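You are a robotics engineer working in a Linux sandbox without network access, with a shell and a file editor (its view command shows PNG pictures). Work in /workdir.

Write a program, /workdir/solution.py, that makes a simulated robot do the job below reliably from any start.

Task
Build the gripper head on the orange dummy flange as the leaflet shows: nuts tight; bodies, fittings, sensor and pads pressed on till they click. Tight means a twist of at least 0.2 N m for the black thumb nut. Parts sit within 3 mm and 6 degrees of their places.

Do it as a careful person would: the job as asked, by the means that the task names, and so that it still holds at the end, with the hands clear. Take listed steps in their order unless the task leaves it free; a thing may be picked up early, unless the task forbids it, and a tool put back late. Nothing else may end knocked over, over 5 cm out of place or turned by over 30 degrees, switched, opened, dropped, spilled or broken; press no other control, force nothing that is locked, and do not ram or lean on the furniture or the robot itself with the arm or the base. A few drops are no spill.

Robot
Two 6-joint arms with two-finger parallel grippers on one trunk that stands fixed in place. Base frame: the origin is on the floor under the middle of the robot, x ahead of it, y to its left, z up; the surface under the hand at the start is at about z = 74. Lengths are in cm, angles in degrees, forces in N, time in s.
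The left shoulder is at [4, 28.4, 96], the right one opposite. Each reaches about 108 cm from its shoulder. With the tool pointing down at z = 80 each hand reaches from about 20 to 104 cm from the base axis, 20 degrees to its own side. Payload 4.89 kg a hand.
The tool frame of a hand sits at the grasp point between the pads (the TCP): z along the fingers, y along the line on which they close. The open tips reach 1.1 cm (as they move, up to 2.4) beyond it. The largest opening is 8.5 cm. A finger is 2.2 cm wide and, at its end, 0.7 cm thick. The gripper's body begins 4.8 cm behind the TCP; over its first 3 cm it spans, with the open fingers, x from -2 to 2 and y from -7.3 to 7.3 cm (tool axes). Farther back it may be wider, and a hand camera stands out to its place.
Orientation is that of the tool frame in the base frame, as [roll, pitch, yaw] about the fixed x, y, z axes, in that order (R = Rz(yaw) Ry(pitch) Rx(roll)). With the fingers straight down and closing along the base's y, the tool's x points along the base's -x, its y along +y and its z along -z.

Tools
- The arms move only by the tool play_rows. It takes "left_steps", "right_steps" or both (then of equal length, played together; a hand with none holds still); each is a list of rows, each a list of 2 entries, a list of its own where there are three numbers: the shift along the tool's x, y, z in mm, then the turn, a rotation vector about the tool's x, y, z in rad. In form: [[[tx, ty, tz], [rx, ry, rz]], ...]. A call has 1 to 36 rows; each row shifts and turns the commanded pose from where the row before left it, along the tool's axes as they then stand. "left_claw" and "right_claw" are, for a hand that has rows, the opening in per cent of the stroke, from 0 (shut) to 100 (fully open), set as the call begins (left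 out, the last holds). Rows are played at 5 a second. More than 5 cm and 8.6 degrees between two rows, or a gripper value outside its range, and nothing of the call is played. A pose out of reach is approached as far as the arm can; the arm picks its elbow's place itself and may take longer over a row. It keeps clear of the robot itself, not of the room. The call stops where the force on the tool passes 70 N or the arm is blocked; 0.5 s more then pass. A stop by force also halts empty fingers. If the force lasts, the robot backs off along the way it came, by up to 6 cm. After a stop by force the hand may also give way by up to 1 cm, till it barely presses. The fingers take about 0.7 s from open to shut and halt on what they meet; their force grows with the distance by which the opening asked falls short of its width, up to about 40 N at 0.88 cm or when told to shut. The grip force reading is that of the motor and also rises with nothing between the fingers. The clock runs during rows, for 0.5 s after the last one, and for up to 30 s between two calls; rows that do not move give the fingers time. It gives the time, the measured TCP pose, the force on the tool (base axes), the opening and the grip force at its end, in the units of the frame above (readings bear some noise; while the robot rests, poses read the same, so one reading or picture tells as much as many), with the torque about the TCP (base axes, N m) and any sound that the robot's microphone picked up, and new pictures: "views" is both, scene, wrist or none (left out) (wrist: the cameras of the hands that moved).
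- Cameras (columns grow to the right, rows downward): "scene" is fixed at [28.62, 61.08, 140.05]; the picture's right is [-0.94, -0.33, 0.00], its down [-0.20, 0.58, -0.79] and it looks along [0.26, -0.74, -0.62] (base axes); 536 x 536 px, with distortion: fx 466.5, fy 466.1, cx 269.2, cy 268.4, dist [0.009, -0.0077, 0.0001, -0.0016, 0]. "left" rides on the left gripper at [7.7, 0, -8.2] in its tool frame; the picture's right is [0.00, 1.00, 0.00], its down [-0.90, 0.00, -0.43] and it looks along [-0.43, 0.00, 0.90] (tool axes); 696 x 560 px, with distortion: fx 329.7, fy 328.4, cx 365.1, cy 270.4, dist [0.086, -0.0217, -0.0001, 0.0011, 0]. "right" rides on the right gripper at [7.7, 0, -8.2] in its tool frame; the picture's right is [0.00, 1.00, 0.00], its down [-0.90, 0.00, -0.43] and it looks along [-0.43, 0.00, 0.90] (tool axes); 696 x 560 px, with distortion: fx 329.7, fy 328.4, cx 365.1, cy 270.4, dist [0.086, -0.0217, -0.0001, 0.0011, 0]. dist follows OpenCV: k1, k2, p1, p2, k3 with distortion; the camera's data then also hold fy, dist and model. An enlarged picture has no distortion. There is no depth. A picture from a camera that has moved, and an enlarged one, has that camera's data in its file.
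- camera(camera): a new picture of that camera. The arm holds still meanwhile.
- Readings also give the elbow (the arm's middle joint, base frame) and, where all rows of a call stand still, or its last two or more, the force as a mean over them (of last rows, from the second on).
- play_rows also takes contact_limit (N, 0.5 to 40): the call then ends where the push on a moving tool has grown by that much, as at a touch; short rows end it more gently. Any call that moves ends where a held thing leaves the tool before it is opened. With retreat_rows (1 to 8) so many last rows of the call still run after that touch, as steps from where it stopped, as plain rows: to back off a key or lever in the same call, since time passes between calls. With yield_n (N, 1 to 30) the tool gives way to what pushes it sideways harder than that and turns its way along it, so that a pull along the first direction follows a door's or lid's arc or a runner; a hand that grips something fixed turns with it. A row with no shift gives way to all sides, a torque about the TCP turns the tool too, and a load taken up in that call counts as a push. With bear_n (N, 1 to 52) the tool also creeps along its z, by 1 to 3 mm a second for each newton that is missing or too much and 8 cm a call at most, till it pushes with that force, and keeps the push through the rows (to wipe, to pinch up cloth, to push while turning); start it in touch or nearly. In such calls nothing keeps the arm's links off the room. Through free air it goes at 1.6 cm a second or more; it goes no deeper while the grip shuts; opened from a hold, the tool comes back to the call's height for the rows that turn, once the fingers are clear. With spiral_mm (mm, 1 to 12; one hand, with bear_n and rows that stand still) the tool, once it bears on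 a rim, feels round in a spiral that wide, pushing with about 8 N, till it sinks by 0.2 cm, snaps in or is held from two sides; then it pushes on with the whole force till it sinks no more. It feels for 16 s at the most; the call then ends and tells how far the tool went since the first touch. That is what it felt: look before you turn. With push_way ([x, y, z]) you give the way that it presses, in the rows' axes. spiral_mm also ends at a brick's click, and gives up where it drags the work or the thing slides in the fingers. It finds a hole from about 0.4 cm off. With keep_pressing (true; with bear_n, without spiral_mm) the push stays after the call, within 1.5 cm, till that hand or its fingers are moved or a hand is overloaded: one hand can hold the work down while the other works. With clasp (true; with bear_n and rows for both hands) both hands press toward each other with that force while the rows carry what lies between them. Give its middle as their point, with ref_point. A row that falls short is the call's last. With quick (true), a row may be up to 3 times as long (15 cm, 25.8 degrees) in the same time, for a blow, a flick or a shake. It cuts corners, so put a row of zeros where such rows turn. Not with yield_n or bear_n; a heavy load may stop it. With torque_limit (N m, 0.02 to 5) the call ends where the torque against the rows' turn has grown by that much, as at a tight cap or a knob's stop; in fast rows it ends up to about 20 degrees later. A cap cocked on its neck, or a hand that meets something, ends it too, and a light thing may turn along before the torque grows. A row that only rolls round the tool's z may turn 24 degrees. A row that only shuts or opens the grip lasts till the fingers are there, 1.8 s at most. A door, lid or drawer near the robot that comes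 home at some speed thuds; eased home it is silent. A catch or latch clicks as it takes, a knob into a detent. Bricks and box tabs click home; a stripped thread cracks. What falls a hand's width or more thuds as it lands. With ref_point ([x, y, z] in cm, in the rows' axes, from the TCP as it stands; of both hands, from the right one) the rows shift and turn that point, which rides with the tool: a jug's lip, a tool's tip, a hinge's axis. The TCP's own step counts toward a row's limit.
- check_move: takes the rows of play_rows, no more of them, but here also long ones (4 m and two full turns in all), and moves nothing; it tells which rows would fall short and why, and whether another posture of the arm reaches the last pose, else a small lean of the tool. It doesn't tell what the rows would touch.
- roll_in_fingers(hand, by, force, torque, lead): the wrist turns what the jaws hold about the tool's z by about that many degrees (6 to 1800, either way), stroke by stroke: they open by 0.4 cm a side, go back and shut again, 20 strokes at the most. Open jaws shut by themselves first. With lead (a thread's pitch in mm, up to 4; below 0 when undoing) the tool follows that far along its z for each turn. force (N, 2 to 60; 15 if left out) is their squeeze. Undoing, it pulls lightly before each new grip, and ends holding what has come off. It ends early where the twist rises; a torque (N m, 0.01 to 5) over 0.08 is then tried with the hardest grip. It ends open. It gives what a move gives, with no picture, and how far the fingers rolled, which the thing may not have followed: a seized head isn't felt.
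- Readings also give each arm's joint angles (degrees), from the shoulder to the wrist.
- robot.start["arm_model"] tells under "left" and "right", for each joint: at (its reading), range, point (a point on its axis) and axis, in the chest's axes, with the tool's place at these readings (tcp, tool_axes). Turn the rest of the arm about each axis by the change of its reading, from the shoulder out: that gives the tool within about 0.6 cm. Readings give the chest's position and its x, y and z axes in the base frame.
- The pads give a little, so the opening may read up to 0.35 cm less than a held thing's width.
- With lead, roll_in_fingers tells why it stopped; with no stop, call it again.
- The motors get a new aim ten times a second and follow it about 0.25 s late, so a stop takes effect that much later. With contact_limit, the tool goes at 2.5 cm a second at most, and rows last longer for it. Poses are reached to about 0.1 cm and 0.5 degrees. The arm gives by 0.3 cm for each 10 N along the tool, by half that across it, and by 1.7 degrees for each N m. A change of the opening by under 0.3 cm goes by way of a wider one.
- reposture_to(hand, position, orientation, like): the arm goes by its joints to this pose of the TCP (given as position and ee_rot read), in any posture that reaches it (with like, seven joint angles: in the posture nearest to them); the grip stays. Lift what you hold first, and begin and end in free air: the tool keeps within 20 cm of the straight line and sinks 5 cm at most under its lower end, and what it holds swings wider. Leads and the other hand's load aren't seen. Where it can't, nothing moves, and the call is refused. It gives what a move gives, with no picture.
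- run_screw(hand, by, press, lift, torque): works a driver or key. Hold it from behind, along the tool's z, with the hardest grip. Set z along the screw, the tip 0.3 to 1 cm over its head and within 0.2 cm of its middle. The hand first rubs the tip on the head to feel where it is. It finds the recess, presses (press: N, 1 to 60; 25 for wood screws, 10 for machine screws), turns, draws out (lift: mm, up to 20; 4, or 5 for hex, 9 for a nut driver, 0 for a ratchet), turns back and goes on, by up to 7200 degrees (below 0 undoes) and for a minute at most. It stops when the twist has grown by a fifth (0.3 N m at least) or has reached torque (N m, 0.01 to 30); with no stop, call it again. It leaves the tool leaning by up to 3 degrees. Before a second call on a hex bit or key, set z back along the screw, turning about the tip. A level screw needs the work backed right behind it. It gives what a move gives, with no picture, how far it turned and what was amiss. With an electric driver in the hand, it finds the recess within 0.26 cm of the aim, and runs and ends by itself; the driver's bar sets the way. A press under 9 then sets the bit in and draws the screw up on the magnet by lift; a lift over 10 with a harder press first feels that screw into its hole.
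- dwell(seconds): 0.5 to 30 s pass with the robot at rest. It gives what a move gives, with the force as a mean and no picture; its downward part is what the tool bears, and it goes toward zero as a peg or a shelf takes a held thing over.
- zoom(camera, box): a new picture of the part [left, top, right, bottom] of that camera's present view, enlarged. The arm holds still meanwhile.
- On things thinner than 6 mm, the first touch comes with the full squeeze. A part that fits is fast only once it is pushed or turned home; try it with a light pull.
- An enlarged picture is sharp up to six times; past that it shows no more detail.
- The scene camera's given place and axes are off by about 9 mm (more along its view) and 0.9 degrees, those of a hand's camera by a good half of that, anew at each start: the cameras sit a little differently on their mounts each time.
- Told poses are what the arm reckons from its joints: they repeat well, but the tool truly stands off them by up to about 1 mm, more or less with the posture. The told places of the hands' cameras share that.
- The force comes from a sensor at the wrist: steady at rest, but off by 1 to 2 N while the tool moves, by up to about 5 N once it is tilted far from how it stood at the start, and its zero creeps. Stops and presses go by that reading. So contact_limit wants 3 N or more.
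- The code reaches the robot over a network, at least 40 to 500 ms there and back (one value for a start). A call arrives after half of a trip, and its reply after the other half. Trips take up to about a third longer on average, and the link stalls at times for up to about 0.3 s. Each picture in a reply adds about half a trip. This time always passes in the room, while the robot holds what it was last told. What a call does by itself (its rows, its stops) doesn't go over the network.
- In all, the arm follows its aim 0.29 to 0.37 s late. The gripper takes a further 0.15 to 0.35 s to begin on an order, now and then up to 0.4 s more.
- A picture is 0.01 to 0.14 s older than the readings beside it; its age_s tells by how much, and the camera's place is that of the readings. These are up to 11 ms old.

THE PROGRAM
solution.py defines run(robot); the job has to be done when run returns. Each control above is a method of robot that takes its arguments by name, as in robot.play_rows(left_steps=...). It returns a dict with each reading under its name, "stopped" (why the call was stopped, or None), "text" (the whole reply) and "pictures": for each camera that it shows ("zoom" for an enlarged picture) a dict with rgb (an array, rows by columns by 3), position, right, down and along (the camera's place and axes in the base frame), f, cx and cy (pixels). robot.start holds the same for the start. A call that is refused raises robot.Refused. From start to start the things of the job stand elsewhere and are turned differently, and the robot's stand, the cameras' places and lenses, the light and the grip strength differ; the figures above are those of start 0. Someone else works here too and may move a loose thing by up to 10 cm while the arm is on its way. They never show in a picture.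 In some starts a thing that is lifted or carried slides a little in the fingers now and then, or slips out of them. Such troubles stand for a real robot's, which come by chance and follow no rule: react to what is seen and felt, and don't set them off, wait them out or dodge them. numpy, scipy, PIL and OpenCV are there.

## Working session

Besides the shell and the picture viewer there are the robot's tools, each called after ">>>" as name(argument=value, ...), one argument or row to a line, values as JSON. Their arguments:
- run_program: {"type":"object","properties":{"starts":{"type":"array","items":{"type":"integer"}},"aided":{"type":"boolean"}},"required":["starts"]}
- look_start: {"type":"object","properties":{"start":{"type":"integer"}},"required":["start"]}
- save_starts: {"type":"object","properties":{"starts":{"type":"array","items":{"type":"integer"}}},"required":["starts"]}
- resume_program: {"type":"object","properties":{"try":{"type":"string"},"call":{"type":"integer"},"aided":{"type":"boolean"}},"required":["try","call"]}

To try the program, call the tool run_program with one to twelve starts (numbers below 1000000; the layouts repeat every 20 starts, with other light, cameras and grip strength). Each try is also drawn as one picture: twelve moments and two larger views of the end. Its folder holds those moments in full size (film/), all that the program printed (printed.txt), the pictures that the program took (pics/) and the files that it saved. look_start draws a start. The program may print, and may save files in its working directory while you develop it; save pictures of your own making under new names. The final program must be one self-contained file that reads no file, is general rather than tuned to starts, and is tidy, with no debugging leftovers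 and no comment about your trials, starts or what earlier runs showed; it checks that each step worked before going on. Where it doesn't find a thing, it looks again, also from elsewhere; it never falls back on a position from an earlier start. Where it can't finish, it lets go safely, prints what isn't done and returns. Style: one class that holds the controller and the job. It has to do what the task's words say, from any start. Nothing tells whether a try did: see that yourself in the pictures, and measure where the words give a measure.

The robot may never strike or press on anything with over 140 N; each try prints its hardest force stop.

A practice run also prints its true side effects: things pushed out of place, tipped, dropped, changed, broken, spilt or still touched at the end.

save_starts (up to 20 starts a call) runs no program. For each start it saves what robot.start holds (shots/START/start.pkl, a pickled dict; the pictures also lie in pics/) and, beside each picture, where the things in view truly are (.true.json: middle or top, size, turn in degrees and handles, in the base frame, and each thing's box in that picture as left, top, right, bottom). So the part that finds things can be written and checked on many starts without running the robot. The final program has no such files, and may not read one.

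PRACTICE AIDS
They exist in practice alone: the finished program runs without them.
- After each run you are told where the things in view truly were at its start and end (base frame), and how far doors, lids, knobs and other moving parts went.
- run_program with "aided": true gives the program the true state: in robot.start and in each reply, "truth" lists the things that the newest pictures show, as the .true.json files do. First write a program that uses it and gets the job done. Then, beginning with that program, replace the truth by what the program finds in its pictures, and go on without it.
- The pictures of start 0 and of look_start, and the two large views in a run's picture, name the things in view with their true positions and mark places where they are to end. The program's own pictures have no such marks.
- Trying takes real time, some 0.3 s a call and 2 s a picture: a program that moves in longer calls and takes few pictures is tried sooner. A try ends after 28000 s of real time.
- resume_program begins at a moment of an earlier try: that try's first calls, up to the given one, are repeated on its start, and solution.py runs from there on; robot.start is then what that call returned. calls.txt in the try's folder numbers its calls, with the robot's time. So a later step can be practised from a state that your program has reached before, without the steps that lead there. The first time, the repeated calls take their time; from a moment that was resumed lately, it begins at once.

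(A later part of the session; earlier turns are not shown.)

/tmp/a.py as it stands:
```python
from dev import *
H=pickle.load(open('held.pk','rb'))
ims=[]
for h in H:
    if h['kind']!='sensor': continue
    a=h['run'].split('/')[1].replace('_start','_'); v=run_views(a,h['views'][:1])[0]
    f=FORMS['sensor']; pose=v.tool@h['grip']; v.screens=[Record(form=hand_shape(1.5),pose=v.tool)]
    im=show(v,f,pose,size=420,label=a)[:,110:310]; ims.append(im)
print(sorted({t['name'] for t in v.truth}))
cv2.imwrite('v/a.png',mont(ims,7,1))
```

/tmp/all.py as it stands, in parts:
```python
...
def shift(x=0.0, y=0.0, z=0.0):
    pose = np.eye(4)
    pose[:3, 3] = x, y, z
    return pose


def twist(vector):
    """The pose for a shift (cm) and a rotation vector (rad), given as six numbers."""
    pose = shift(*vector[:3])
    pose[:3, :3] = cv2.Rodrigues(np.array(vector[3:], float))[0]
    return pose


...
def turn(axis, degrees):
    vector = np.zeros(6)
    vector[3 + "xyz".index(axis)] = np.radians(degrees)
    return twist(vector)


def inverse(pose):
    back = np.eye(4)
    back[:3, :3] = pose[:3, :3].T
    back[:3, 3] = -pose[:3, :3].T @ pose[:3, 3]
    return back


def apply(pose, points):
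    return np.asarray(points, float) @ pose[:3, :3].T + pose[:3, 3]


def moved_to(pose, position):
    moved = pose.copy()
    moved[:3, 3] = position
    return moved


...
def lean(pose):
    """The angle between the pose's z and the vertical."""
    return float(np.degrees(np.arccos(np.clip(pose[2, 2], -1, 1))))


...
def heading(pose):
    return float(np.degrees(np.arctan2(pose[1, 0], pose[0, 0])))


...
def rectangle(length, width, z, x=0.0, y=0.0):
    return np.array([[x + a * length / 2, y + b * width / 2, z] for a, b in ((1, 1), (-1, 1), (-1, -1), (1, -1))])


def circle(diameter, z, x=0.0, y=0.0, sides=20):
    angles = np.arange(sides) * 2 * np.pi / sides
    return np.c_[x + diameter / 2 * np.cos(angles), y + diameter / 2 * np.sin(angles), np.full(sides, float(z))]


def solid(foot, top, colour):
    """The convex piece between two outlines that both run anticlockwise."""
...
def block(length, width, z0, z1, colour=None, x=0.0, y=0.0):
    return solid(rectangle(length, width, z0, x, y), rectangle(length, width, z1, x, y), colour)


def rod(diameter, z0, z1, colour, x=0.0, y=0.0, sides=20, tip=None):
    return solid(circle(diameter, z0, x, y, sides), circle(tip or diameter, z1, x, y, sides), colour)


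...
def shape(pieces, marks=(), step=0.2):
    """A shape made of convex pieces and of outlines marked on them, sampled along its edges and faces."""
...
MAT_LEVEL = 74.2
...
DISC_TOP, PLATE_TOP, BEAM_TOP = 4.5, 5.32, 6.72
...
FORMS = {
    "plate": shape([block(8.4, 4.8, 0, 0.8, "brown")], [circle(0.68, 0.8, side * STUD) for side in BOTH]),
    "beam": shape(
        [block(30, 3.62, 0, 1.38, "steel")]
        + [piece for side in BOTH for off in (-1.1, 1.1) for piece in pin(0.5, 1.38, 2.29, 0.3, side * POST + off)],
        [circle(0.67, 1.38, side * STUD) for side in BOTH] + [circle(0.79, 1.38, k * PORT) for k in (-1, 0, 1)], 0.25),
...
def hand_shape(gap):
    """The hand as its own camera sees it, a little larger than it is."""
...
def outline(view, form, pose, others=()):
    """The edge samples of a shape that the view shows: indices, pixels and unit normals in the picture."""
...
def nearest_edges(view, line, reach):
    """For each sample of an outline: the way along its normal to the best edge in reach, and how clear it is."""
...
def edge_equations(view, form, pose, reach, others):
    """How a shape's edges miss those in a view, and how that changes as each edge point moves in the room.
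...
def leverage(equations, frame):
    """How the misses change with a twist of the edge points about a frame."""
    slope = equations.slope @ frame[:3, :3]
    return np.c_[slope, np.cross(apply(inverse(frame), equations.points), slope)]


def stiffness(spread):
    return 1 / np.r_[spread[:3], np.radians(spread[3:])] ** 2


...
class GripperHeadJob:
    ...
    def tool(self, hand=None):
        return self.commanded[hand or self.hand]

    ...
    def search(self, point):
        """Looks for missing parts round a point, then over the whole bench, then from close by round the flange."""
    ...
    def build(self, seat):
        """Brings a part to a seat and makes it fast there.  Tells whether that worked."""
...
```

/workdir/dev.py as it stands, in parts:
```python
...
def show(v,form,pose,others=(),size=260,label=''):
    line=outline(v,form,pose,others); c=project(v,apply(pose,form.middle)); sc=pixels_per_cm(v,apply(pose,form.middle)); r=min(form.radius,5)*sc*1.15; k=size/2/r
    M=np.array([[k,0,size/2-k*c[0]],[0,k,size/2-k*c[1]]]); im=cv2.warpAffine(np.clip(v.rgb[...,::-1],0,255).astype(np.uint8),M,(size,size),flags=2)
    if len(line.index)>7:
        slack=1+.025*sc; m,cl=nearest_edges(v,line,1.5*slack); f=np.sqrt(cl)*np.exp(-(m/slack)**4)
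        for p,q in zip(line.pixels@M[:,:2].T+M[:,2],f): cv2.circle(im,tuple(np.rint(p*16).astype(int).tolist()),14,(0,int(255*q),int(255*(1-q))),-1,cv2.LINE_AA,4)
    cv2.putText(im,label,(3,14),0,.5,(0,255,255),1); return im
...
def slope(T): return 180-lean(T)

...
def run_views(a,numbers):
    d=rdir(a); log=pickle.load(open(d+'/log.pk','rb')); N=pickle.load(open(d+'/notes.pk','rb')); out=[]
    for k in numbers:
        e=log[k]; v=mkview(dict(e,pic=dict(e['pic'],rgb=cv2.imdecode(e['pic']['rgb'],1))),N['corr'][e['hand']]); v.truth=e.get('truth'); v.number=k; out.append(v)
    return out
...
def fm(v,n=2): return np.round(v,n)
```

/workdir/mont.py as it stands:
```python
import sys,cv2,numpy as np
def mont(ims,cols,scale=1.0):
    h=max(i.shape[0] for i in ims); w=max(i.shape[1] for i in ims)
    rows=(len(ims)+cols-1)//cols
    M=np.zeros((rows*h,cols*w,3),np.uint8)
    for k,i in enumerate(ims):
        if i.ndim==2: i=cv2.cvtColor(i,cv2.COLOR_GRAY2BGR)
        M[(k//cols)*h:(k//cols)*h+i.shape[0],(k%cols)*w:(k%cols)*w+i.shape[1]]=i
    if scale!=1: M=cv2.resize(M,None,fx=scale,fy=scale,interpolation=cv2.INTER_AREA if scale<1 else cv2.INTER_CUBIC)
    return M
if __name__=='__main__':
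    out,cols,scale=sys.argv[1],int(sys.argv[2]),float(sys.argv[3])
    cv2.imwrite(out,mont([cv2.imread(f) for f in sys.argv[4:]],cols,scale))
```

View /workdir/v/a.png

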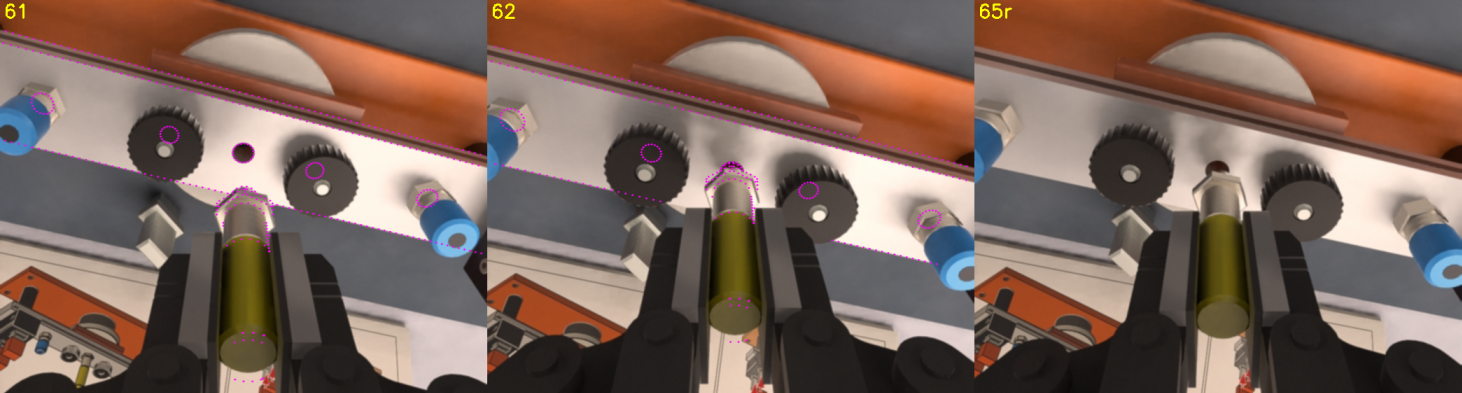

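```bash
cd /workdir; cp /tmp/a.py t_a.py; python t_a.py
```

```text
['black gripper body', 'black thumb nut', 'blue air fitting', 'brown adapter plate', 'gripper beam', 'orange finger pad', 'steel jaw']
```

View /workdir/v/a.png

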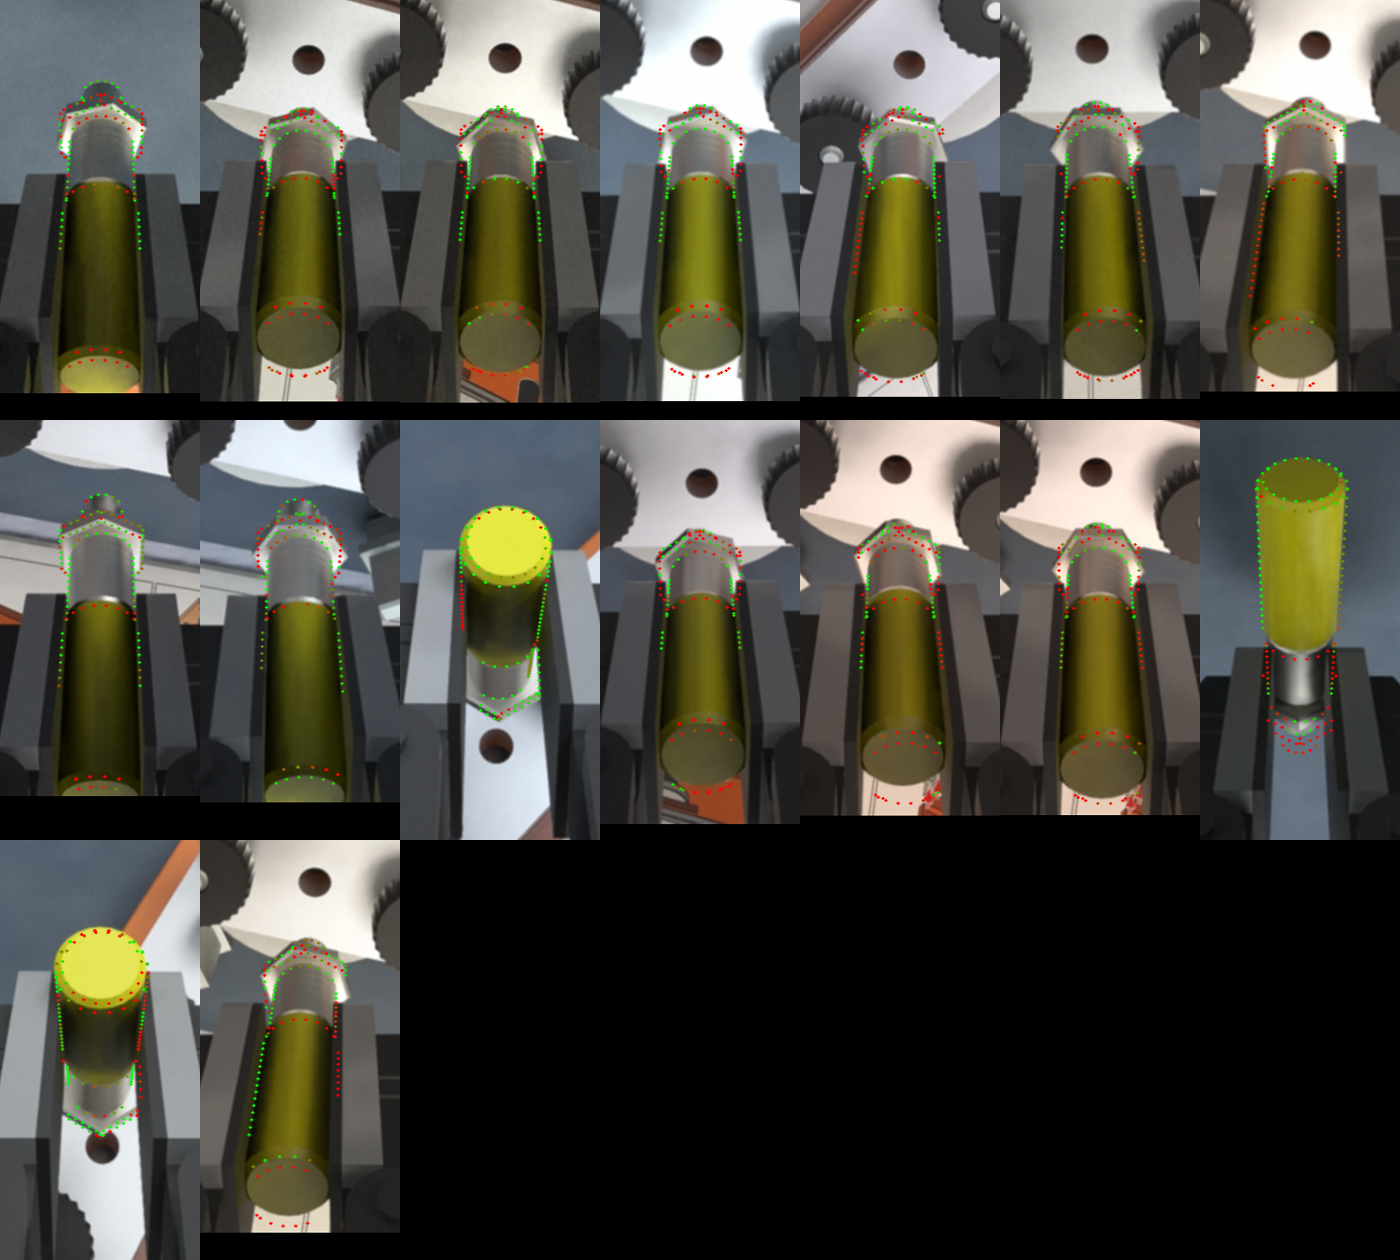

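```bash
cd /workdir; cat > dims3.py <<'EOF'
from dev import *
B={
'sensor':(dict(d0=.8,z1=1,dh=1.85,z2=1.3,d1=1.19,z3=3.0,d2=1.3,z4=6.0,z5=6.12,dt=1.1),
  lambda p:shape([rod(p.d0,0,p.z1,"steel",sides=16),rod(p.dh,p.z1,p.z2,"steel",sides=6),rod(p.d1,p.z2,p.z3,"steel"),rod(p.d2,p.z3,p.z4,"yellow"),rod(p.d2,p.z4,p.z5,"yellow",tip=p.dt)],step=.15)),
'fitting':(dict(d0=.8,z1=1,dh=1.72,z2=1.58,d1=1.36,z3=2.26,d2=1.58,z4=3.62,z5=3.75,dt=1.34,dm=.6),
  lambda p:shape([rod(p.d0,0,p.z1,"steel",sides=16),rod(p.dh,p.z1,p.z2,"steel",sides=6),rod(p.d1,p.z2,p.z3,"steel"),rod(p.d2,p.z3,p.z4,"blue"),rod(p.d2,p.z4,p.z5,"blue",tip=p.dt)],[circle(p.dm,p.z5,sides=12)],.15)),
'jaw':(dict(l0=1.6,w0=.8,z1=1.41,l1=2.2,w1=1.3,z2=1.9,l2=1.6,w2=.8,z3=4.42,z4=4.55,c=.23),
  lambda p:shape([block(p.l0,p.w0,0,p.z1,"steel"),block(p.l1,p.w1,p.z1,p.z2,"steel"),block(p.l2,p.w2,p.z2,p.z3,"steel"),solid(rectangle(p.l2,p.w2,p.z3),rectangle(p.l2-p.c,p.w2-p.c,p.z4),"steel")],step=.15)),
'pad':(dict(l=2.28,w=1.49,h=2.17),lambda p:shape([block(p.l,p.w,0,p.h,"orange")],[rectangle(1.7,.9,0)[::-1]],.15)),
'nut':(dict(d0=1.6,z1=.45,d1=2.42,z2=1.47,dm=.66),lambda p:shape([rod(p.d0,0,p.z1,"black"),rod(p.d1,p.z1,p.z2,"black",sides=32)],[circle(p.dm,p.z2),circle(p.dm,0)[::-1]],.15)),
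}
kind=sys.argv[1]; p0,build=B[kind]; names=list(p0); x=np.array([p0[n] for n in names],float); x0=x.copy()
mk=lambda x:build(Record(**dict(zip(names,x))))
H=pickle.load(open('held.pk','rb')); I=[]
for d in sorted(glob.glob('runs/014_start*')+glob.glob('runs/012_start33')):
    a=d.split('/')[1].replace('_start','_'); N=pickle.load(open(d+'/notes.pk','rb')); want=[]
    for tag,k,kd,pose,call in N['notes']:
        if kd==kind and tag in('take','done') and lean(pose)<3:
            z={'take':{'sensor':.5,'fitting':.5,'jaw':.1}.get(kind,0),'done':dict(sensor=BEAM_TOP-1,fitting=BEAM_TOP-1,jaw=BEAM_TOP+1.57,pad=BEAM_TOP+4.37,nut=BEAM_TOP)[kind]}[tag]+MAT_LEVEL
            if abs(pose[2,3]-z)<.25: want.append((tag,k,shift(*pose[:2,3],z)@turn('z',heading(pose))))
    want+=[('held',h['views'][0],h['grip']) for h in H if h['run']==d and h['kind']==kind]
    if kind in('jaw','pad'): want=want[::2]
    for (tag,k,pose),v in zip(want,run_views(a,[w[1] for w in want])):
        if tag=='held': pose=v.tool@pose; v.screens=[Record(form=hand_shape(pickle.load(open(d+'/log.pk','rb'))[k]['gap']+.22),pose=v.tool)]
        v.field=None
        fr=moved_to(v.tool,apply(pose,FORMS[kind].middle)) if tag=='held' else shift(*apply(pose,FORMS[kind].middle))
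        I.append(Record(tag=tag,v=v,pose=pose,frame=fr,off=np.zeros(6),name=a[4:]+':'+str(k),spread=[.08,.06,.06,.5,.7,1] if tag=='held' else [.1,.1,.04,.4,.4,2]))
def cur(i): return i.frame@twist(i.off)@inverse(i.frame)@i.pose
def score(v,f,pose):
    line=outline(v,f,pose); m,c=nearest_edges(v,line,4); return (line.lengths*(c*np.exp(-(m/2.5)**2)-.3)).sum()
for it,reach in enumerate((.15,.12,.1,.08,.06,.06,.05,.05,.04,.04)):
    f=mk(x); D=[]
    for j in range(len(x)):
        g=mk(x+1e-5*np.eye(len(x))[j]); D.append((g.points-f.points)/1e-5 if g.points.shape==f.points.shape else 0*f.points)
    D=np.array(D); S=np.eye(len(x))/.1**2; b=-S@(x-x0); back=[]
    for i in I:
        if kind in('sensor','fitting') and it in(0,2,4,6): i.pose=i.pose@turn('z',max(range(0,60,3),key=lambda y:score(i.v,f,cur(i)@turn('z',y))))
        pose=cur(i); e=edge_equations(i.v,f,pose,reach,())
        if not e: continue
        idx=outline(i.v,f,pose).index; J=leverage(e,i.frame); K=np.einsum('ij,kij->ik',e.slope@pose[:3,:3],D[:,idx]); w=e.weights[:,None]*4
        A=np.diag(stiffness(i.spread))+J.T@(J*w); pa=J.T@(w[:,0]*e.misses)-stiffness(i.spread)*i.off; C=J.T@(K*w); Ai=np.linalg.inv(A)
        S+=K.T@(K*w)-C.T@Ai@C; b+=K.T@(w[:,0]*e.misses)-C.T@Ai@pa; back.append((i,Ai,pa,C))
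    dx=np.linalg.solve(S,b); x+=dx
    for i,Ai,pa,C in back: i.off+=Ai@(pa-C@dx)
print(kind,' '.join(f'{n}={v:.3f}({s:.3f})' for n,v,s in zip(names,x,np.sqrt(np.diag(np.linalg.inv(S))))))
for tag in('take','held','done'):
    o=np.array([np.r_[i.off[:3],np.degrees(i.off[3:])] for i in I if i.tag==tag]); print('  ',tag,len(o),'median',fm(np.median(o,0)),'sd',fm(o.std(0)))
f=mk(x); cv2.imwrite(f'v/{kind}.png',mont([show(i.v,f,cur(i),size=400)[:,100:300] for i in I if i.tag=='held'][:14],7,1))
EOF
(python dims3.py sensor; python dims3.py jaw; python dims3.py nut) & (python dims3.py fitting; python dims3.py pad); wait
```

```text
sensor d0=0.809(0.023) z1=0.968(0.020) dh=1.839(0.005) z2=1.251(0.019) d1=1.184(0.004) z3=3.005(0.018) d2=1.320(0.003) z4=6.020(0.016) z5=6.124(0.016) dt=1.120(0.004)
   take 0 median nan sd nan
   held 16 median [-0.    0.01  0.05  0.01 -0.22 -0.13] sd [0.03 0.02 0.04 0.11 0.41 0.33]
   done 10 median [ 0.05  0.01  0.03 -0.01  0.07 -0.16] sd [0.03 0.02 0.02 0.06 0.09 1.07]
fitting d0=0.799(0.011) z1=0.974(0.010) dh=1.724(0.003) z2=1.568(0.009) d1=1.384(0.004) z3=2.353(0.009) d2=1.581(0.002) z4=3.625(0.009) z5=3.753(0.009) dt=1.346(0.002) dm=0.620(0.002)
   take 0 median nan sd nan
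   held 24 median [-0.02  0.    0.02  0.2  -0.17 -0.28] sd [0.04 0.01 0.04 0.35 0.19 0.51]
   done 25 median [ 0.01  0.02  0.01  0.03 -0.03 -0.09] sd [0.02 0.03 0.03 0.07 0.07 1.36]
jaw l0=1.610(0.006) w0=0.810(0.006) z1=1.345(0.007) l1=2.185(0.003) w1=1.285(0.002) z2=1.886(0.006) l2=1.605(0.002) w2=0.805(0.001) z3=4.397(0.007) z4=4.531(0.007) c=0.236(0.002)
   take 36 median [-0.04  0.02 -0.02 -0.12 -0.13  0.01] sd [0.03 0.03 0.02 0.13 0.1  0.18]
   held 23 median [-0.01  0.01 -0.04  0.01  0.07 -0.07] sd [0.03 0.02 0.04 0.31 0.27 0.2 ]
   done 11 median [ 0.01  0.01  0.05 -0.11  0.05 -0.01] sd [0.03 0.03 0.03 0.06 0.08 0.05]
pad l=2.286(0.002) w=1.487(0.002) h=2.116(0.004)
   take 35 median [-0.01  0.01 -0.   -0.15 -0.01  0.02] sd [0.01 0.01 0.02 0.14 0.15 0.07]
   held 17 median [-0.04  0.01 -0.01 -0.01 -0.24 -0.02] sd [0.03 0.02 0.06 0.13 0.87 0.19]
   done 2 median [-0.   -0.    0.06 -0.   -0.28  0.03] sd [0.01 0.   0.01 0.01 0.03 0.06]
nut d0=1.656(0.040) z1=0.428(0.018) d1=2.417(0.003) z2=1.462(0.016) dm=0.671(0.002)
   take 18 median [-0.   -0.04 -0.01  0.01  0.01 -0.08] sd [0.04 0.03 0.01 0.08 0.09 0.27]
   held 24 median [ 0.01  0.    0.03 -0.08  0.22  0.01] sd [0.03 0.02 0.04 0.16 0.24 0.05]
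   done 21 median [ 0.04 -0.01  0.03  0.04 -0.04 -0.09] sd [0.03 0.03 0.01 0.06 0.08 0.2 ]
numpy/_core/fromnumeric.py:3860: RuntimeWarning: Mean of empty slice.
  return _methods._mean(a, axis=axis, dtype=dtype,
numpy/_core/_methods.py:144: RuntimeWarning: invalid value encountered in scalar divide
  ret = ret.dtype.type(ret / rcount)
numpy/_core/_methods.py:222: RuntimeWarning: Degrees of freedom <= 0 for slice
  ret = _var(a, axis=axis, dtype=dtype, out=out, ddof=ddof,
numpy/_core/_methods.py:180: RuntimeWarning: invalid value encountered in divide
  arrmean = um.true_divide(arrmean, div, out=arrmean,
numpy/_core/_methods.py:214: RuntimeWarning: invalid value encountered in scalar divide
  ret = ret.dtype.type(ret / rcount)
numpy/_core/fromnumeric.py:3860: RuntimeWarning: Mean of empty slice.
  return _methods._mean(a, axis=axis, dtype=dtype,
numpy/_core/_methods.py:144: RuntimeWarning: invalid value encountered in scalar divide
  ret = ret.dtype.type(ret / rcount)
numpy/_core/_methods.py:222: RuntimeWarning: Degrees of freedom <= 0 for slice
  ret = _var(a, axis=axis, dtype=dtype, out=out, ddof=ddof,
numpy/_core/_methods.py:180: RuntimeWarning: invalid value encountered in divide
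  arrmean = um.true_divide(arrmean, div, out=arrmean,
numpy/_core/_methods.py:214: RuntimeWarning: invalid value encountered in scalar divide
  ret = ret.dtype.type(ret / rcount)
```

```bash
cd /workdir; cat > t_pecks2.py <<'EOF'
import glob,re,sys,collections
for d in sorted(glob.glob('runs/'+sys.argv[1]+'_start*')):
    txt=open(d+'/log.txt').read()
    for blk in txt.split('\n== ')[1:]:
        h=blk.split('\n')[0].split(); L=[l for l in blk.split('\n') if not l.startswith('    *')]
        if 'held' not in blk or 'DETOUR' in h: continue
        o=[]
        for a,b in zip(L,L[1:]):
            m=re.search(r'off\[(.*?)\]',b)
            if 'cont=4 ' in a and m: o.append(','.join(str(round(100*float(x))) for x in m[1].split())+('s' if 'snap' in a+b else '')+('p' if 'pop' in a+b else ''))
        if len(o)>int(sys.argv[2]): print(d.split('start')[1],h[0],h[1],h[2][0],h[8],' '.join(o))
EOF
python t_pecks2.py 014 1
```

```text
20 135 nut l 0,0 1,1,175 -4,1,170 -4,4,80
20 193 body l 0,0 5,0,83 2,4,6s
20 254 fitting r 15,15 13,10,85 12,13,6s
41 121 nut l 0,0 7,1,172 7,2,165 -2,3,72
41 178 body r 0,0 2,-4,78 9,-6,-3s
41 238 sensor r 0,0 8,-2,98 5,-3,7s
41 340 pad r 8,0 6,-5,161 3,1,-15s
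41 359 pad r 15,15 18,-3,153 20,-9,-11s
42 201 body r 3,0 9,6,80 4,0,1s
42 218 fitting r 0,0 8,0,81 14,1,3s
42 309 jaw r 0,0 0,-2,163 0,-2,164 0,-4,168 6,-4,167 -1,1,171 5,1,175 6,1,176 7,-3,171 5,1,169 7,-4,167 -14,-3,167 38,3,185sp
44 133 nut r 0,0 -4,-3,163 -4,-1,166 -10,-4,71
44 233 fitting r 0,0 -5,2,94 1,3,86 -13,7,88 5,-12,-7s
45 121 nut l 0,0 10,2,160 1,2,76
45 246 jaw r 0,0 10,2,153 3,7,162 4,-11,146 4,7,159 5,-14,27 2,20,158 -2,6,158 13,4,156 -3,12,155 11,5,152 9,-12,141 11,27,153
45 307 jaw r 0,0 3,9,127 3,12,-5
45 408 pad r 15,15 6,7,175 14,5,-1s
46 173 body r 0,0 10,-2,59 9,-2,-5sp
46 218 fitting r 0,0 12,2,89 7,4,11s
46 235 sensor r 15,15 7,5,125 11,-10,116 -7,-4,19s
46 311 pad r 0,0 18,-2,174 7,-4,176 -5,-1,57 16,-3,8s
47 173 body r 0,0 4,0,82 9,6,87 -7,-4,76 15,-1,88 -5,1,1s
47 241 sensor r 15,15 21,4,75 -1,-2,93 -2,0,94 11,3,81 -10,1,98 29,11,98 0,9,94 12,-8,92 12,12,92 7,-5,90 -15,-3,0 36,6,85
47 358 jaw r 0,0 6,9,123 5,7,-1
47 389 pad r 0,0 6,3,152 17,1,137 -3,1,147 13,-1,140 -19,3,145 21,5,-31s
47 418 pad r 15,15 18,5,175 8,6,176 3,5,174 15,8,179 -10,-1,180 25,-2,173 4,6,174 17,-4,178 18,9,174 7,-5,177 -13,1,176 38,1,-2s
48 216 fitting r 0,0 11,-6,79 7,6,98 -2,8,96 10,-8,-1s
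48 239 fitting r 15,15 7,5,97 6,2,96 11,-3,99 12,17,1s
48 332 pad r 0,0 9,9,154 7,2,159 14,5,-14s
49 121 nut l 15,15 6,3,186 6,1,183 -6,13,83
49 251 sensor r 0,0 7,1,127 8,2,128 3,-4,124 12,3,122 -11,-7,108 21,3,114 -1,4,109 7,-7,106 10,6,103 7,-12,97 -10,-5,79 32,9,87
50 122 nut l 0,0 4,1,164 -3,4,76
50 375 pad r 0,0 5,-6,179 0,1,163 3,-9,174 3,9,3s
51 126 nut l 15,15 -9,-8,174 1,2,177 -11,0,168 -2,-13,174 -18,6,76
51 192 body r 0,0 0,5,66 -8,-2,75 -3,4,51 1,-4,6s
51 232 fitting r 0,0 -5,10,83 -5,13,3s
51 264 sensor r 0,0 -14,-1,100 -6,6,104 -17,3,13s
```

```bash
cd /workdir; for d in runs/014_start* runs/012_start33; do echo -n "$d "; grep -o 'heard: .*' $d/log.txt | sed 's/heard: //' | tr '\n' ';' | sed 's/snap/S/g;s/pop/P/g'; echo; done; grep -h -B3 -A1 'pop' runs/014_start4[146]/log.txt | grep -v '^    ' | sed 's/the force on the tool changed by as much as was asked/F/' | cut -c1-120 | head -24; echo; grep -h 'torq=0.[23]' runs/014_start*/log.txt | awk '{printf "%s:%s:%s ", $4, $(13), ($14=="STOP"?"S"$16:"-")} END{print ""}' | sed 's/torq=//g'
```

```text
runs/014_start20 S;S;S;S;S;thud;S;S;P;S;S;
runs/014_start41 S;S;S;S;S;S;S;S;S;
runs/014_start42 S;S;S;S;S;P;S;
runs/014_start43 
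runs/014_start44 S;S;S;S;S;thud;S;S;S;S;
runs/014_start45 S;S;S;S;S;S;S;S;S;
runs/014_start46 S;P;S;S;S;S;S;S, P;S;S;S;S;
runs/014_start47 S;S;S;S;S;P;S;S;S;S;
runs/014_start48 S;S;P;S;S;S;S;S;S;S;S;
runs/014_start49 S;S;S;S;S;
runs/014_start50 S;S;S;S;S;S;S;S;
runs/014_start51 S;S;P;S;S;S;S;
runs/012_start33 S;S;S;S;S;S;S;S;S;
187 445s r  cont=4 step=17 off[-0.12 0.01 1.49] F[-0.4 1.8 -2.3] g4.00 STOP row 16: F heard: snap
188 446s r  step=1 claw=56.12 off[0.09 -0.02 -0.05] F[0.2 0.0 0.3] g4.77  heard: pop
189 448s r  step=6 off[0.09 -0.02 -0.05] F[0.0 -0.1 0.1] g4.77  
--
328 741s r  cont=4 step=21 off[-0.08 0.06 2.22] F[-1.2 0.1 -0.6] g2.29 STOP row 18: F 
329 744s r  cont=6 step=14 off[-0.05 -0.01 0.57] F[-1.3 0.2 0.3] g2.29 STOP row 8: F 
330 746s r  cont=10 step=10 off[-0.06 -0.01 0.13] F[-1.9 1.4 0.1] g2.29 STOP row 7: F heard: snap, pop
331 748s r  cont=16 step=9 off[-0.16 -0.00 0.01] F[-0.6 0.5 1.1] g2.29 STOP row 8: F 

0.24:T-0.23:S16: 0.36:T-0.01:S13: 0.24:T-0.19:S4: 0.36:T-0.07:S9: 0.24:T-0.15:S5: 0.36:T-0.1:S10: 0.24:T-0.04:S10: 0.36:T-0.12:S17: 0.24:T-0.16:S9: 0.36:T-0.13:S17: 0.24:T-0.15:S4: 0.36:T-0.06:S14: 0.24:T-0.18:S8: 0.36:T-0.03:S7: 0.24:T-0.1:S4: 0.36:T-0.18:S9: 0.24:T-0.21:S7: 0.36:T0.09:- 0.24:T-0.22:S15: 0.36:T0.15:- 0.24:T-0.1:S9: 0.36:T0.19:- 0.24:T-0.07:S9: 0.36:T0.13:- 0.24:T-0.23:S8: 0.36:T0.01:S5: 0.24:T-0.22:S8: 0.36:T-0.11:S11: 0.24:T-0.1:S6: 0.36:T0.03:- 0.24:T-0.1:S5: 0.36:T0.23:- 0.24:T0.02:S5: 0.36:T0.18:- 0.24:T-0.1:S11: 0.36:T0.15:- 0.24:T-0.22:S8: 0.36:T-0.14:S12: 0.24:T-0.24:S7: 0.36:T-0.11:S17: 0.24:T-0.13:S12: 0.36:T0.16:- 0.24:T-0.02:S19: 0.36:T0.02:- 
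```

```bash
cd /workdir; F='s/the force on the tool changed by as much as was asked/F/'; grep -B5 -A4 'pop' runs/014_start20/log.txt | grep -v 'host' | sed "$F" | cut -c1-130; echo; grep -B4 -A8 'pop' runs/014_start47/log.txt | grep -v 'host' | sed "$F" | cut -c1-130; echo; grep -m1 -B5 -A7 'torq=0.24' runs/014_start45/log.txt | cut -c1-150;  grep -m1 -A6 'torq=0.24' runs/014_start20/log.txt | cut -c1-150; ls runs/014_start45 | grep -v state
```

```text
394 910s r  cont=6 step=6 [60.4 -24.3 93.4] F[0.3 0.4 -0.3] g1.47  
    * held pad v100 d [0.00 0.00 0.01] r [0.0 -0.5 -0.1] e 0.87 x 0.85 c 1.00 L 8
396 916s r  cont=4 step=21 off[-0.00 -0.02 2.22] F[0.4 0.3 1.1] g1.47 STOP row 21: F heard: snap
397 918s r  step=1 claw=27.06 off[0.12 0.03 -0.02] F[0.3 0.1 0.1] g2.31  heard: pop
398 920s r  step=6 off[0.12 0.03 -0.02] F[0.1 -0.1 -0.3] g2.31  
    * done pad v101 d [-0.02 0.01 0.06] r [0.2 0.4 -0.1] e 0.94 x 0.95 c 1.00 L 10
== 399 pad right cost 29 w 1.5 slopes 0,0 from [69.3 -9.0 75.3]
400 926s r  step=12 claw=38.82 [60.5 -24.3 93.2] F[-0.1 0.2 0.2] g3.33  

311 642s r  cont=6 step=6 [73.4 -18.3 90.0] F[-3.4 1.9 0.1] g1.27  
    * held sensor v78 d [0.00 0.00 -0.02] r [-0.0 -0.2 -0.1] e 0.86 x 0.82 c 0.82 L 15
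313 646s r  cont=4 step=17 off[0.04 0.03 1.39] F[-3.6 2.5 -2.1] g1.27 STOP row 17: F heard: snap
314 648s r  step=1 claw=24.71 off[0.02 -0.01 0.08] F[-3.5 2.3 -0.3] g2.16  heard: pop
315 650s r  step=6 off[0.02 -0.01 0.08] F[-2.7 1.9 -0.3] g2.16  
    * done sensor v79 d [0.19 0.01 -0.10] r [-2.2 0.4 1.1] e 0.84 x 0.84 c 1.00 L 16
== 316 jaw right cost 7 w 1.6 slopes 0,0 from [80.5 -43.0 76.5]
317 653s r  step=12 claw=40.0 [73.4 -18.4 90.5] F[-0.5 -0.1 0.5] g3.43  
    * take jaw v80 d [-0.05 0.19 0.00] r [-0.2 -0.3 -0.1] e 0.93 x 0.97 c 1.00 L 21
319 654s r  step=1 [80.4 -43.0 86.6] F[-0.4 0.4 0.3] g3.43  
320 658s r  cont=5 step=16 [80.6 -42.9 86.5] F[-0.5 -0.7 1.9] g3.43  
321 660s r  step=1 claw=0.0 [80.6 -42.9 79.0] F[-0.7 -1.0 1.8] g1.59  

109 234s l  step=1 claw=24.71 off[-0.03 -0.00 0.11] F[0.5 0.2 0.0] g2.56  
110 238s l  torq=0.1 step=16 off[-0.03 -0.00 0.11] F[-0.6 0.6 -0.1] g2.56 T-0.03 STOP row 16: the torque grew by the amount asked 
111 239s l  step=1 claw=40.71 off[0.03 0.07 0.02] F[0.1 0.1 0.3] g3.49  
112 242s l  step=9 off[0.03 0.07 0.02] F[0.1 0.3 0.1] g3.49  
113 243s l  step=1 claw=0.0 off[-0.04 -0.00 0.11] F[-1.2 3.0 0.0] g2.60  
114 245s l  torq=0.24 step=34 off[-0.04 -0.00 0.11] F[-0.3 0.4 0.6] g2.52 T-0.21 STOP row 7: the torque grew by the amount asked 
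115 247s l  step=1 claw=40.71 off[-0.02 0.05 0.13] F[-0.2 0.4 1.0] g3.44  
116 248s l  step=2 off[-0.02 0.05 0.13] F[-0.3 0.3 0.9] g3.44  
117 250s l  step=1 claw=0.0 off[-0.03 -0.00 0.11] F[-0.4 0.1 0.3] g2.56  
118 257s l  torq=0.36 step=26 off[-0.03 -0.00 0.11] F[0.6 0.0 -0.1] g2.56 T0.09  
119 259s l  step=1 claw=39.53 off[-0.03 -0.00 0.11] F[0.1 0.0 0.3] g3.40  
120 261s l  step=6 off[-0.03 -0.00 0.11] F[-0.3 0.3 -0.2] g3.40  
    * done nut v33 d [0.05 0.00 -0.11] r [0.2 0.1 -0.5] e 0.71 x 0.67 c 1.00 L 12
128 310s r  torq=0.24 step=34 off[-0.09 -0.02 0.08] F[0.0 2.1 -0.5] g2.52 T-0.23 STOP row 16: the torque grew by the amount asked 
129 312s r  step=1 claw=40.71 off[-0.25 -0.14 0.07] F[0.5 0.4 -0.3] g3.43  
130 313s r  step=2 off[-0.25 -0.14 0.07] F[0.1 0.6 -0.3] g3.43  
131 315s r  step=1 claw=0.0 off[-0.10 -0.02 0.09] F[2.5 -1.4 -0.5] g2.59  
132 320s r  torq=0.36 step=26 off[-0.10 -0.02 0.09] F[0.3 1.2 -0.5] g2.52 T-0.01 STOP row 13: the torque grew by the amount asked 
133 322s r  step=1 claw=39.53 off[-0.06 -0.05 0.07] F[-0.2 0.3 -0.1] g3.33  
134 324s r  step=6 off[-0.06 -0.05 0.07] F[0.1 0.5 -1.0] g3.33  
calls.txt
film
film.png
log.pk
log.txt
notes.pk
pics
printed.txt
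solution.py
```

```bash
cd /workdir; F='s/the force on the tool changed by as much as was asked/F/'; grep -v '^[0-9]' runs/014_start43/log.txt | head -22 | cut -c1-110; echo; for s in 49 51; do grep -E 'found|forgot|^==|!!' runs/014_start$s/log.txt | grep -E 'jaw|!!' | cut -c1-120; echo; done; awk '/^== 39[0-9] pad|^== 38[0-9] pad/{p=1} p' runs/014_start50/log.txt | sed "$F" | cut -c1-130 | head -24; ls runs/014_start{43,49,51,50}/state* | sort -t e -k3 -V | awk -F/ '{a[$2]=a[$2] " " $3} END{for(k in a) print k, a[k]}' | sed 's/state//g;s/.pk//g'
```

```text
    * found beam v21 at [55.4 -11.6 75.4] lean 0 e 0.92 x 1.00 c 1.00 L 515
    * found body v21 at [52.6 32.8 75.5] lean 0 e 0.96 x 0.94 c 1.00 L 45
    * found body v21 at [49.7 11.8 75.7] lean 0 e 0.88 x 0.94 c 1.00 L 133
    * found plate v21 at [88.5 14.3 74.4] lean 0 e 0.97 x 0.99 c 0.87 L 99
    * found jaw v21 at [74.8 -36.0 76.5] lean 0 e 0.78 x 0.91 c 1.00 L 51
    * found pad v21 at [73.9 -47.2 75.3] lean 0 e 0.91 x 0.96 c 1.00 L 50
    * found pad v21 at [51.4 -43.6 75.3] lean 0 e 0.94 x 0.98 c 1.00 L 25
    * found jaw v21 at [46.8 -30.9 76.5] lean 0 e 0.83 x 0.93 c 1.00 L 36
    * found fitting v21 at [45.7 -22.4 76.1] lean 0 e 0.91 x 1.00 c 0.83 L 23
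    * found jaw v21 at [73.9 -28.2 76.5] lean 0 e 0.75 x 0.97 c 1.00 L 78
    * found pad v21 at [42.3 -32.7 75.3] lean 0 e 0.94 x 0.86 c 1.00 L 18
    * found nut v21 at [63.4 10.6 74.9] lean 0 e 0.87 x 0.98 c 1.00 L 56
    * found sensor v21 at [53.3 -34.1 77.3] lean 0 e 0.89 x 0.99 c 1.00 L 26
    * found pad v21 at [66.5 -33.7 75.3] lean 0 e 0.89 x 0.97 c 1.00 L 48
    * found nut v21 at [69.3 16.4 74.9] lean 0 e 0.89 x 0.99 c 1.00 L 49
    * found fitting v21 at [60.6 -52.7 76.1] lean 0 e 0.84 x 1.00 c 0.92 L 30
    * found jaw v21 at [75.7 -20.6 76.5] lean 0 e 0.73 x 0.97 c 1.00 L 50
== 42 plate None
!! no such part is found that can be gripped
Traceback (most recent call last):
  File "solution.py", line 1705, in build
    step(seat)

    * found jaw v21 at [79.2 -14.3 76.5] lean 0 e 0.68 x 0.95 c 1.00 L 72
    * found jaw v21 at [60.5 -35.3 76.5] lean 0 e 0.81 x 0.98 c 1.00 L 38
    * found jaw v21 at [51.1 -29.3 76.5] lean 0 e 0.76 x 0.97 c 1.00 L 45
    * found jaw v21 at [91.7 -48.7 76.3] lean 0 e 0.67 x 0.93 c 1.00 L 53
!! the part slipped out of the fingers
!! the part does not go in
== 323 jaw right cost 7 w 1.6 slopes 0,0 from [51.1 -29.3 76.5]
== 337 jaw right cost 7 w 1.6 slopes 0,0 from [60.5 -35.3 76.5]
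== 351 jaw right cost 11 w 1.6 slopes 0,0 from [79.2 -14.3 76.5]
== 365 jaw None
!! no such part is found that can be gripped
    P("!!", setback)

    * found jaw v21 at [69.2 -46.6 76.5] lean 0 e 0.86 x 0.98 c 1.00 L 27
    * found jaw v21 at [95.6 -25.1 76.5] lean 0 e 0.70 x 0.97 c 1.00 L 52
    * found jaw v21 at [92.1 -14.9 76.5] lean 0 e 0.74 x 0.76 c 0.64 L 44
    * found jaw v21 at [67.2 -28.8 76.5] lean 0 e 0.84 x 0.98 c 1.00 L 50
== 284 jaw right cost 7 w 0.8 slopes 0,0 from [67.2 -28.8 76.5]
== 298 jaw right cost 28 w 0.8 slopes 15,15 from [69.2 -46.6 76.5]
== 312 jaw right cost 70 w 0.8 slopes 30,30 from [95.6 -25.1 76.5]
== 326 jaw None
!! no such part is found that can be gripped
    P("!!", setback)

== 398 pad right cost 78 w 1.5 slopes 15,15 from [83.7 -45.4 75.3]
399 991s r  step=29 claw=23.53 [78.6 0.2 93.2] F[-1.1 -0.3 0.2] g2.03  
    * take pad v104 d [0.03 -0.02 0.06] r [-0.2 -0.8 -0.1] e 0.97 x 0.98 c 1.00 L 10
401 993s r  step=1 [83.5 -45.4 84.5] F[-0.4 -0.7 0.2] g2.03  
402 997s r  cont=5 step=16 [83.7 -45.4 84.5] F[-0.5 -0.7 2.2] g2.03 STOP row 16: F 
!! the fingers met something
403 1000s r  step=8 [83.8 -45.5 77.7] F[-0.3 0.1 0.2] g2.03  
404 1003s r  step=13 claw=100.0 [83.8 -45.5 85.2] F[-0.6 -0.4 0.3] g8.50  
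406 1006s r  step=7 claw=100.0 [86.7 -39.9 95.0] F[0.1 0.1 -0.2] g8.50  
408 1009s r  step=7 claw=100.0 [76.3 -41.4 94.1] F[-0.3 -0.6 0.6] g8.50  
    * found pad v107 at [83.7 -45.3 75.3] lean 0 e 0.91 x 0.97 c 0.99 L 34
== 409 pad right cost 82 w 1.5 slopes 15,15 from [83.7 -45.3 75.3]
410 1017s r  step=18 claw=23.53 [86.9 -37.8 94.2] F[0.0 -0.3 0.9] g1.95  
    * take pad v108 d [-0.03 -0.03 0.03] r [0.1 0.2 0.1] e 0.99 x 0.90 c 1.00 L 9
412 1018s r  step=1 [83.7 -45.4 84.6] F[0.2 -0.2 0.5] g1.95  
413 1022s r  cont=5 step=16 [83.7 -45.4 84.5] F[-0.1 -0.3 1.9] g1.95 STOP row 16: F 
!! the fingers met something
414 1025s r  step=8 [83.7 -45.4 77.7] F[0.2 -0.3 -0.3] g1.95  
415 1030s r  step=18 claw=100.0 [83.7 -45.4 85.2] F[-0.1 -0.6 0.1] g8.50  
417 1032s r  step=7 claw=100.0 [86.8 -39.8 95.0] F[-0.3 0.3 0.1] g8.50  
419 1035s r  step=7 claw=100.0 [76.2 -41.2 94.1] F[-0.8 -0.6 -0.1] g8.50  
    * found pad v111 at [83.7 -45.3 75.3] lean 0 e 0.91 x 0.98 c 0.99 L 34
== 420 pad right cost 119 w 1.5 slopes 45,45 from [83.7 -45.3 75.3]
421 1042s r  step=19 claw=23.53 [86.8 -37.8 94.3] F[0.0 -1.3 -0.4] g1.95  
014_start50  122 177 193 208 222 236 242 249 251 258 277 291 305 319 333 347 361 375 398 402 409 413 42 420 424 56 71
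014_start51  126 192 217 232 250 264 284 298 312 326 42 57 71
014_start43  42
014_start49  121 178 187 194 208 222 237 251 298 309 323 337 351 365 42 56 70
```

```bash
cd /workdir; ls runs/014_start43/film | tail -4; cat > t_a.py <<'EOF'
from dev import *
ims=[]
for s in (43,49,51,50):
    f=sorted(glob.glob(f'runs/014_start{s}/film/*'))
    ims.append(cv2.resize(cv2.imread(f[-1]),(800,600)))
cv2.imwrite('v/a.png',mont(ims,2,1))
EOF
python t_a.py
```

```text
08_61s.png
09_66s.png
10_72s.png
11_72s.png
```

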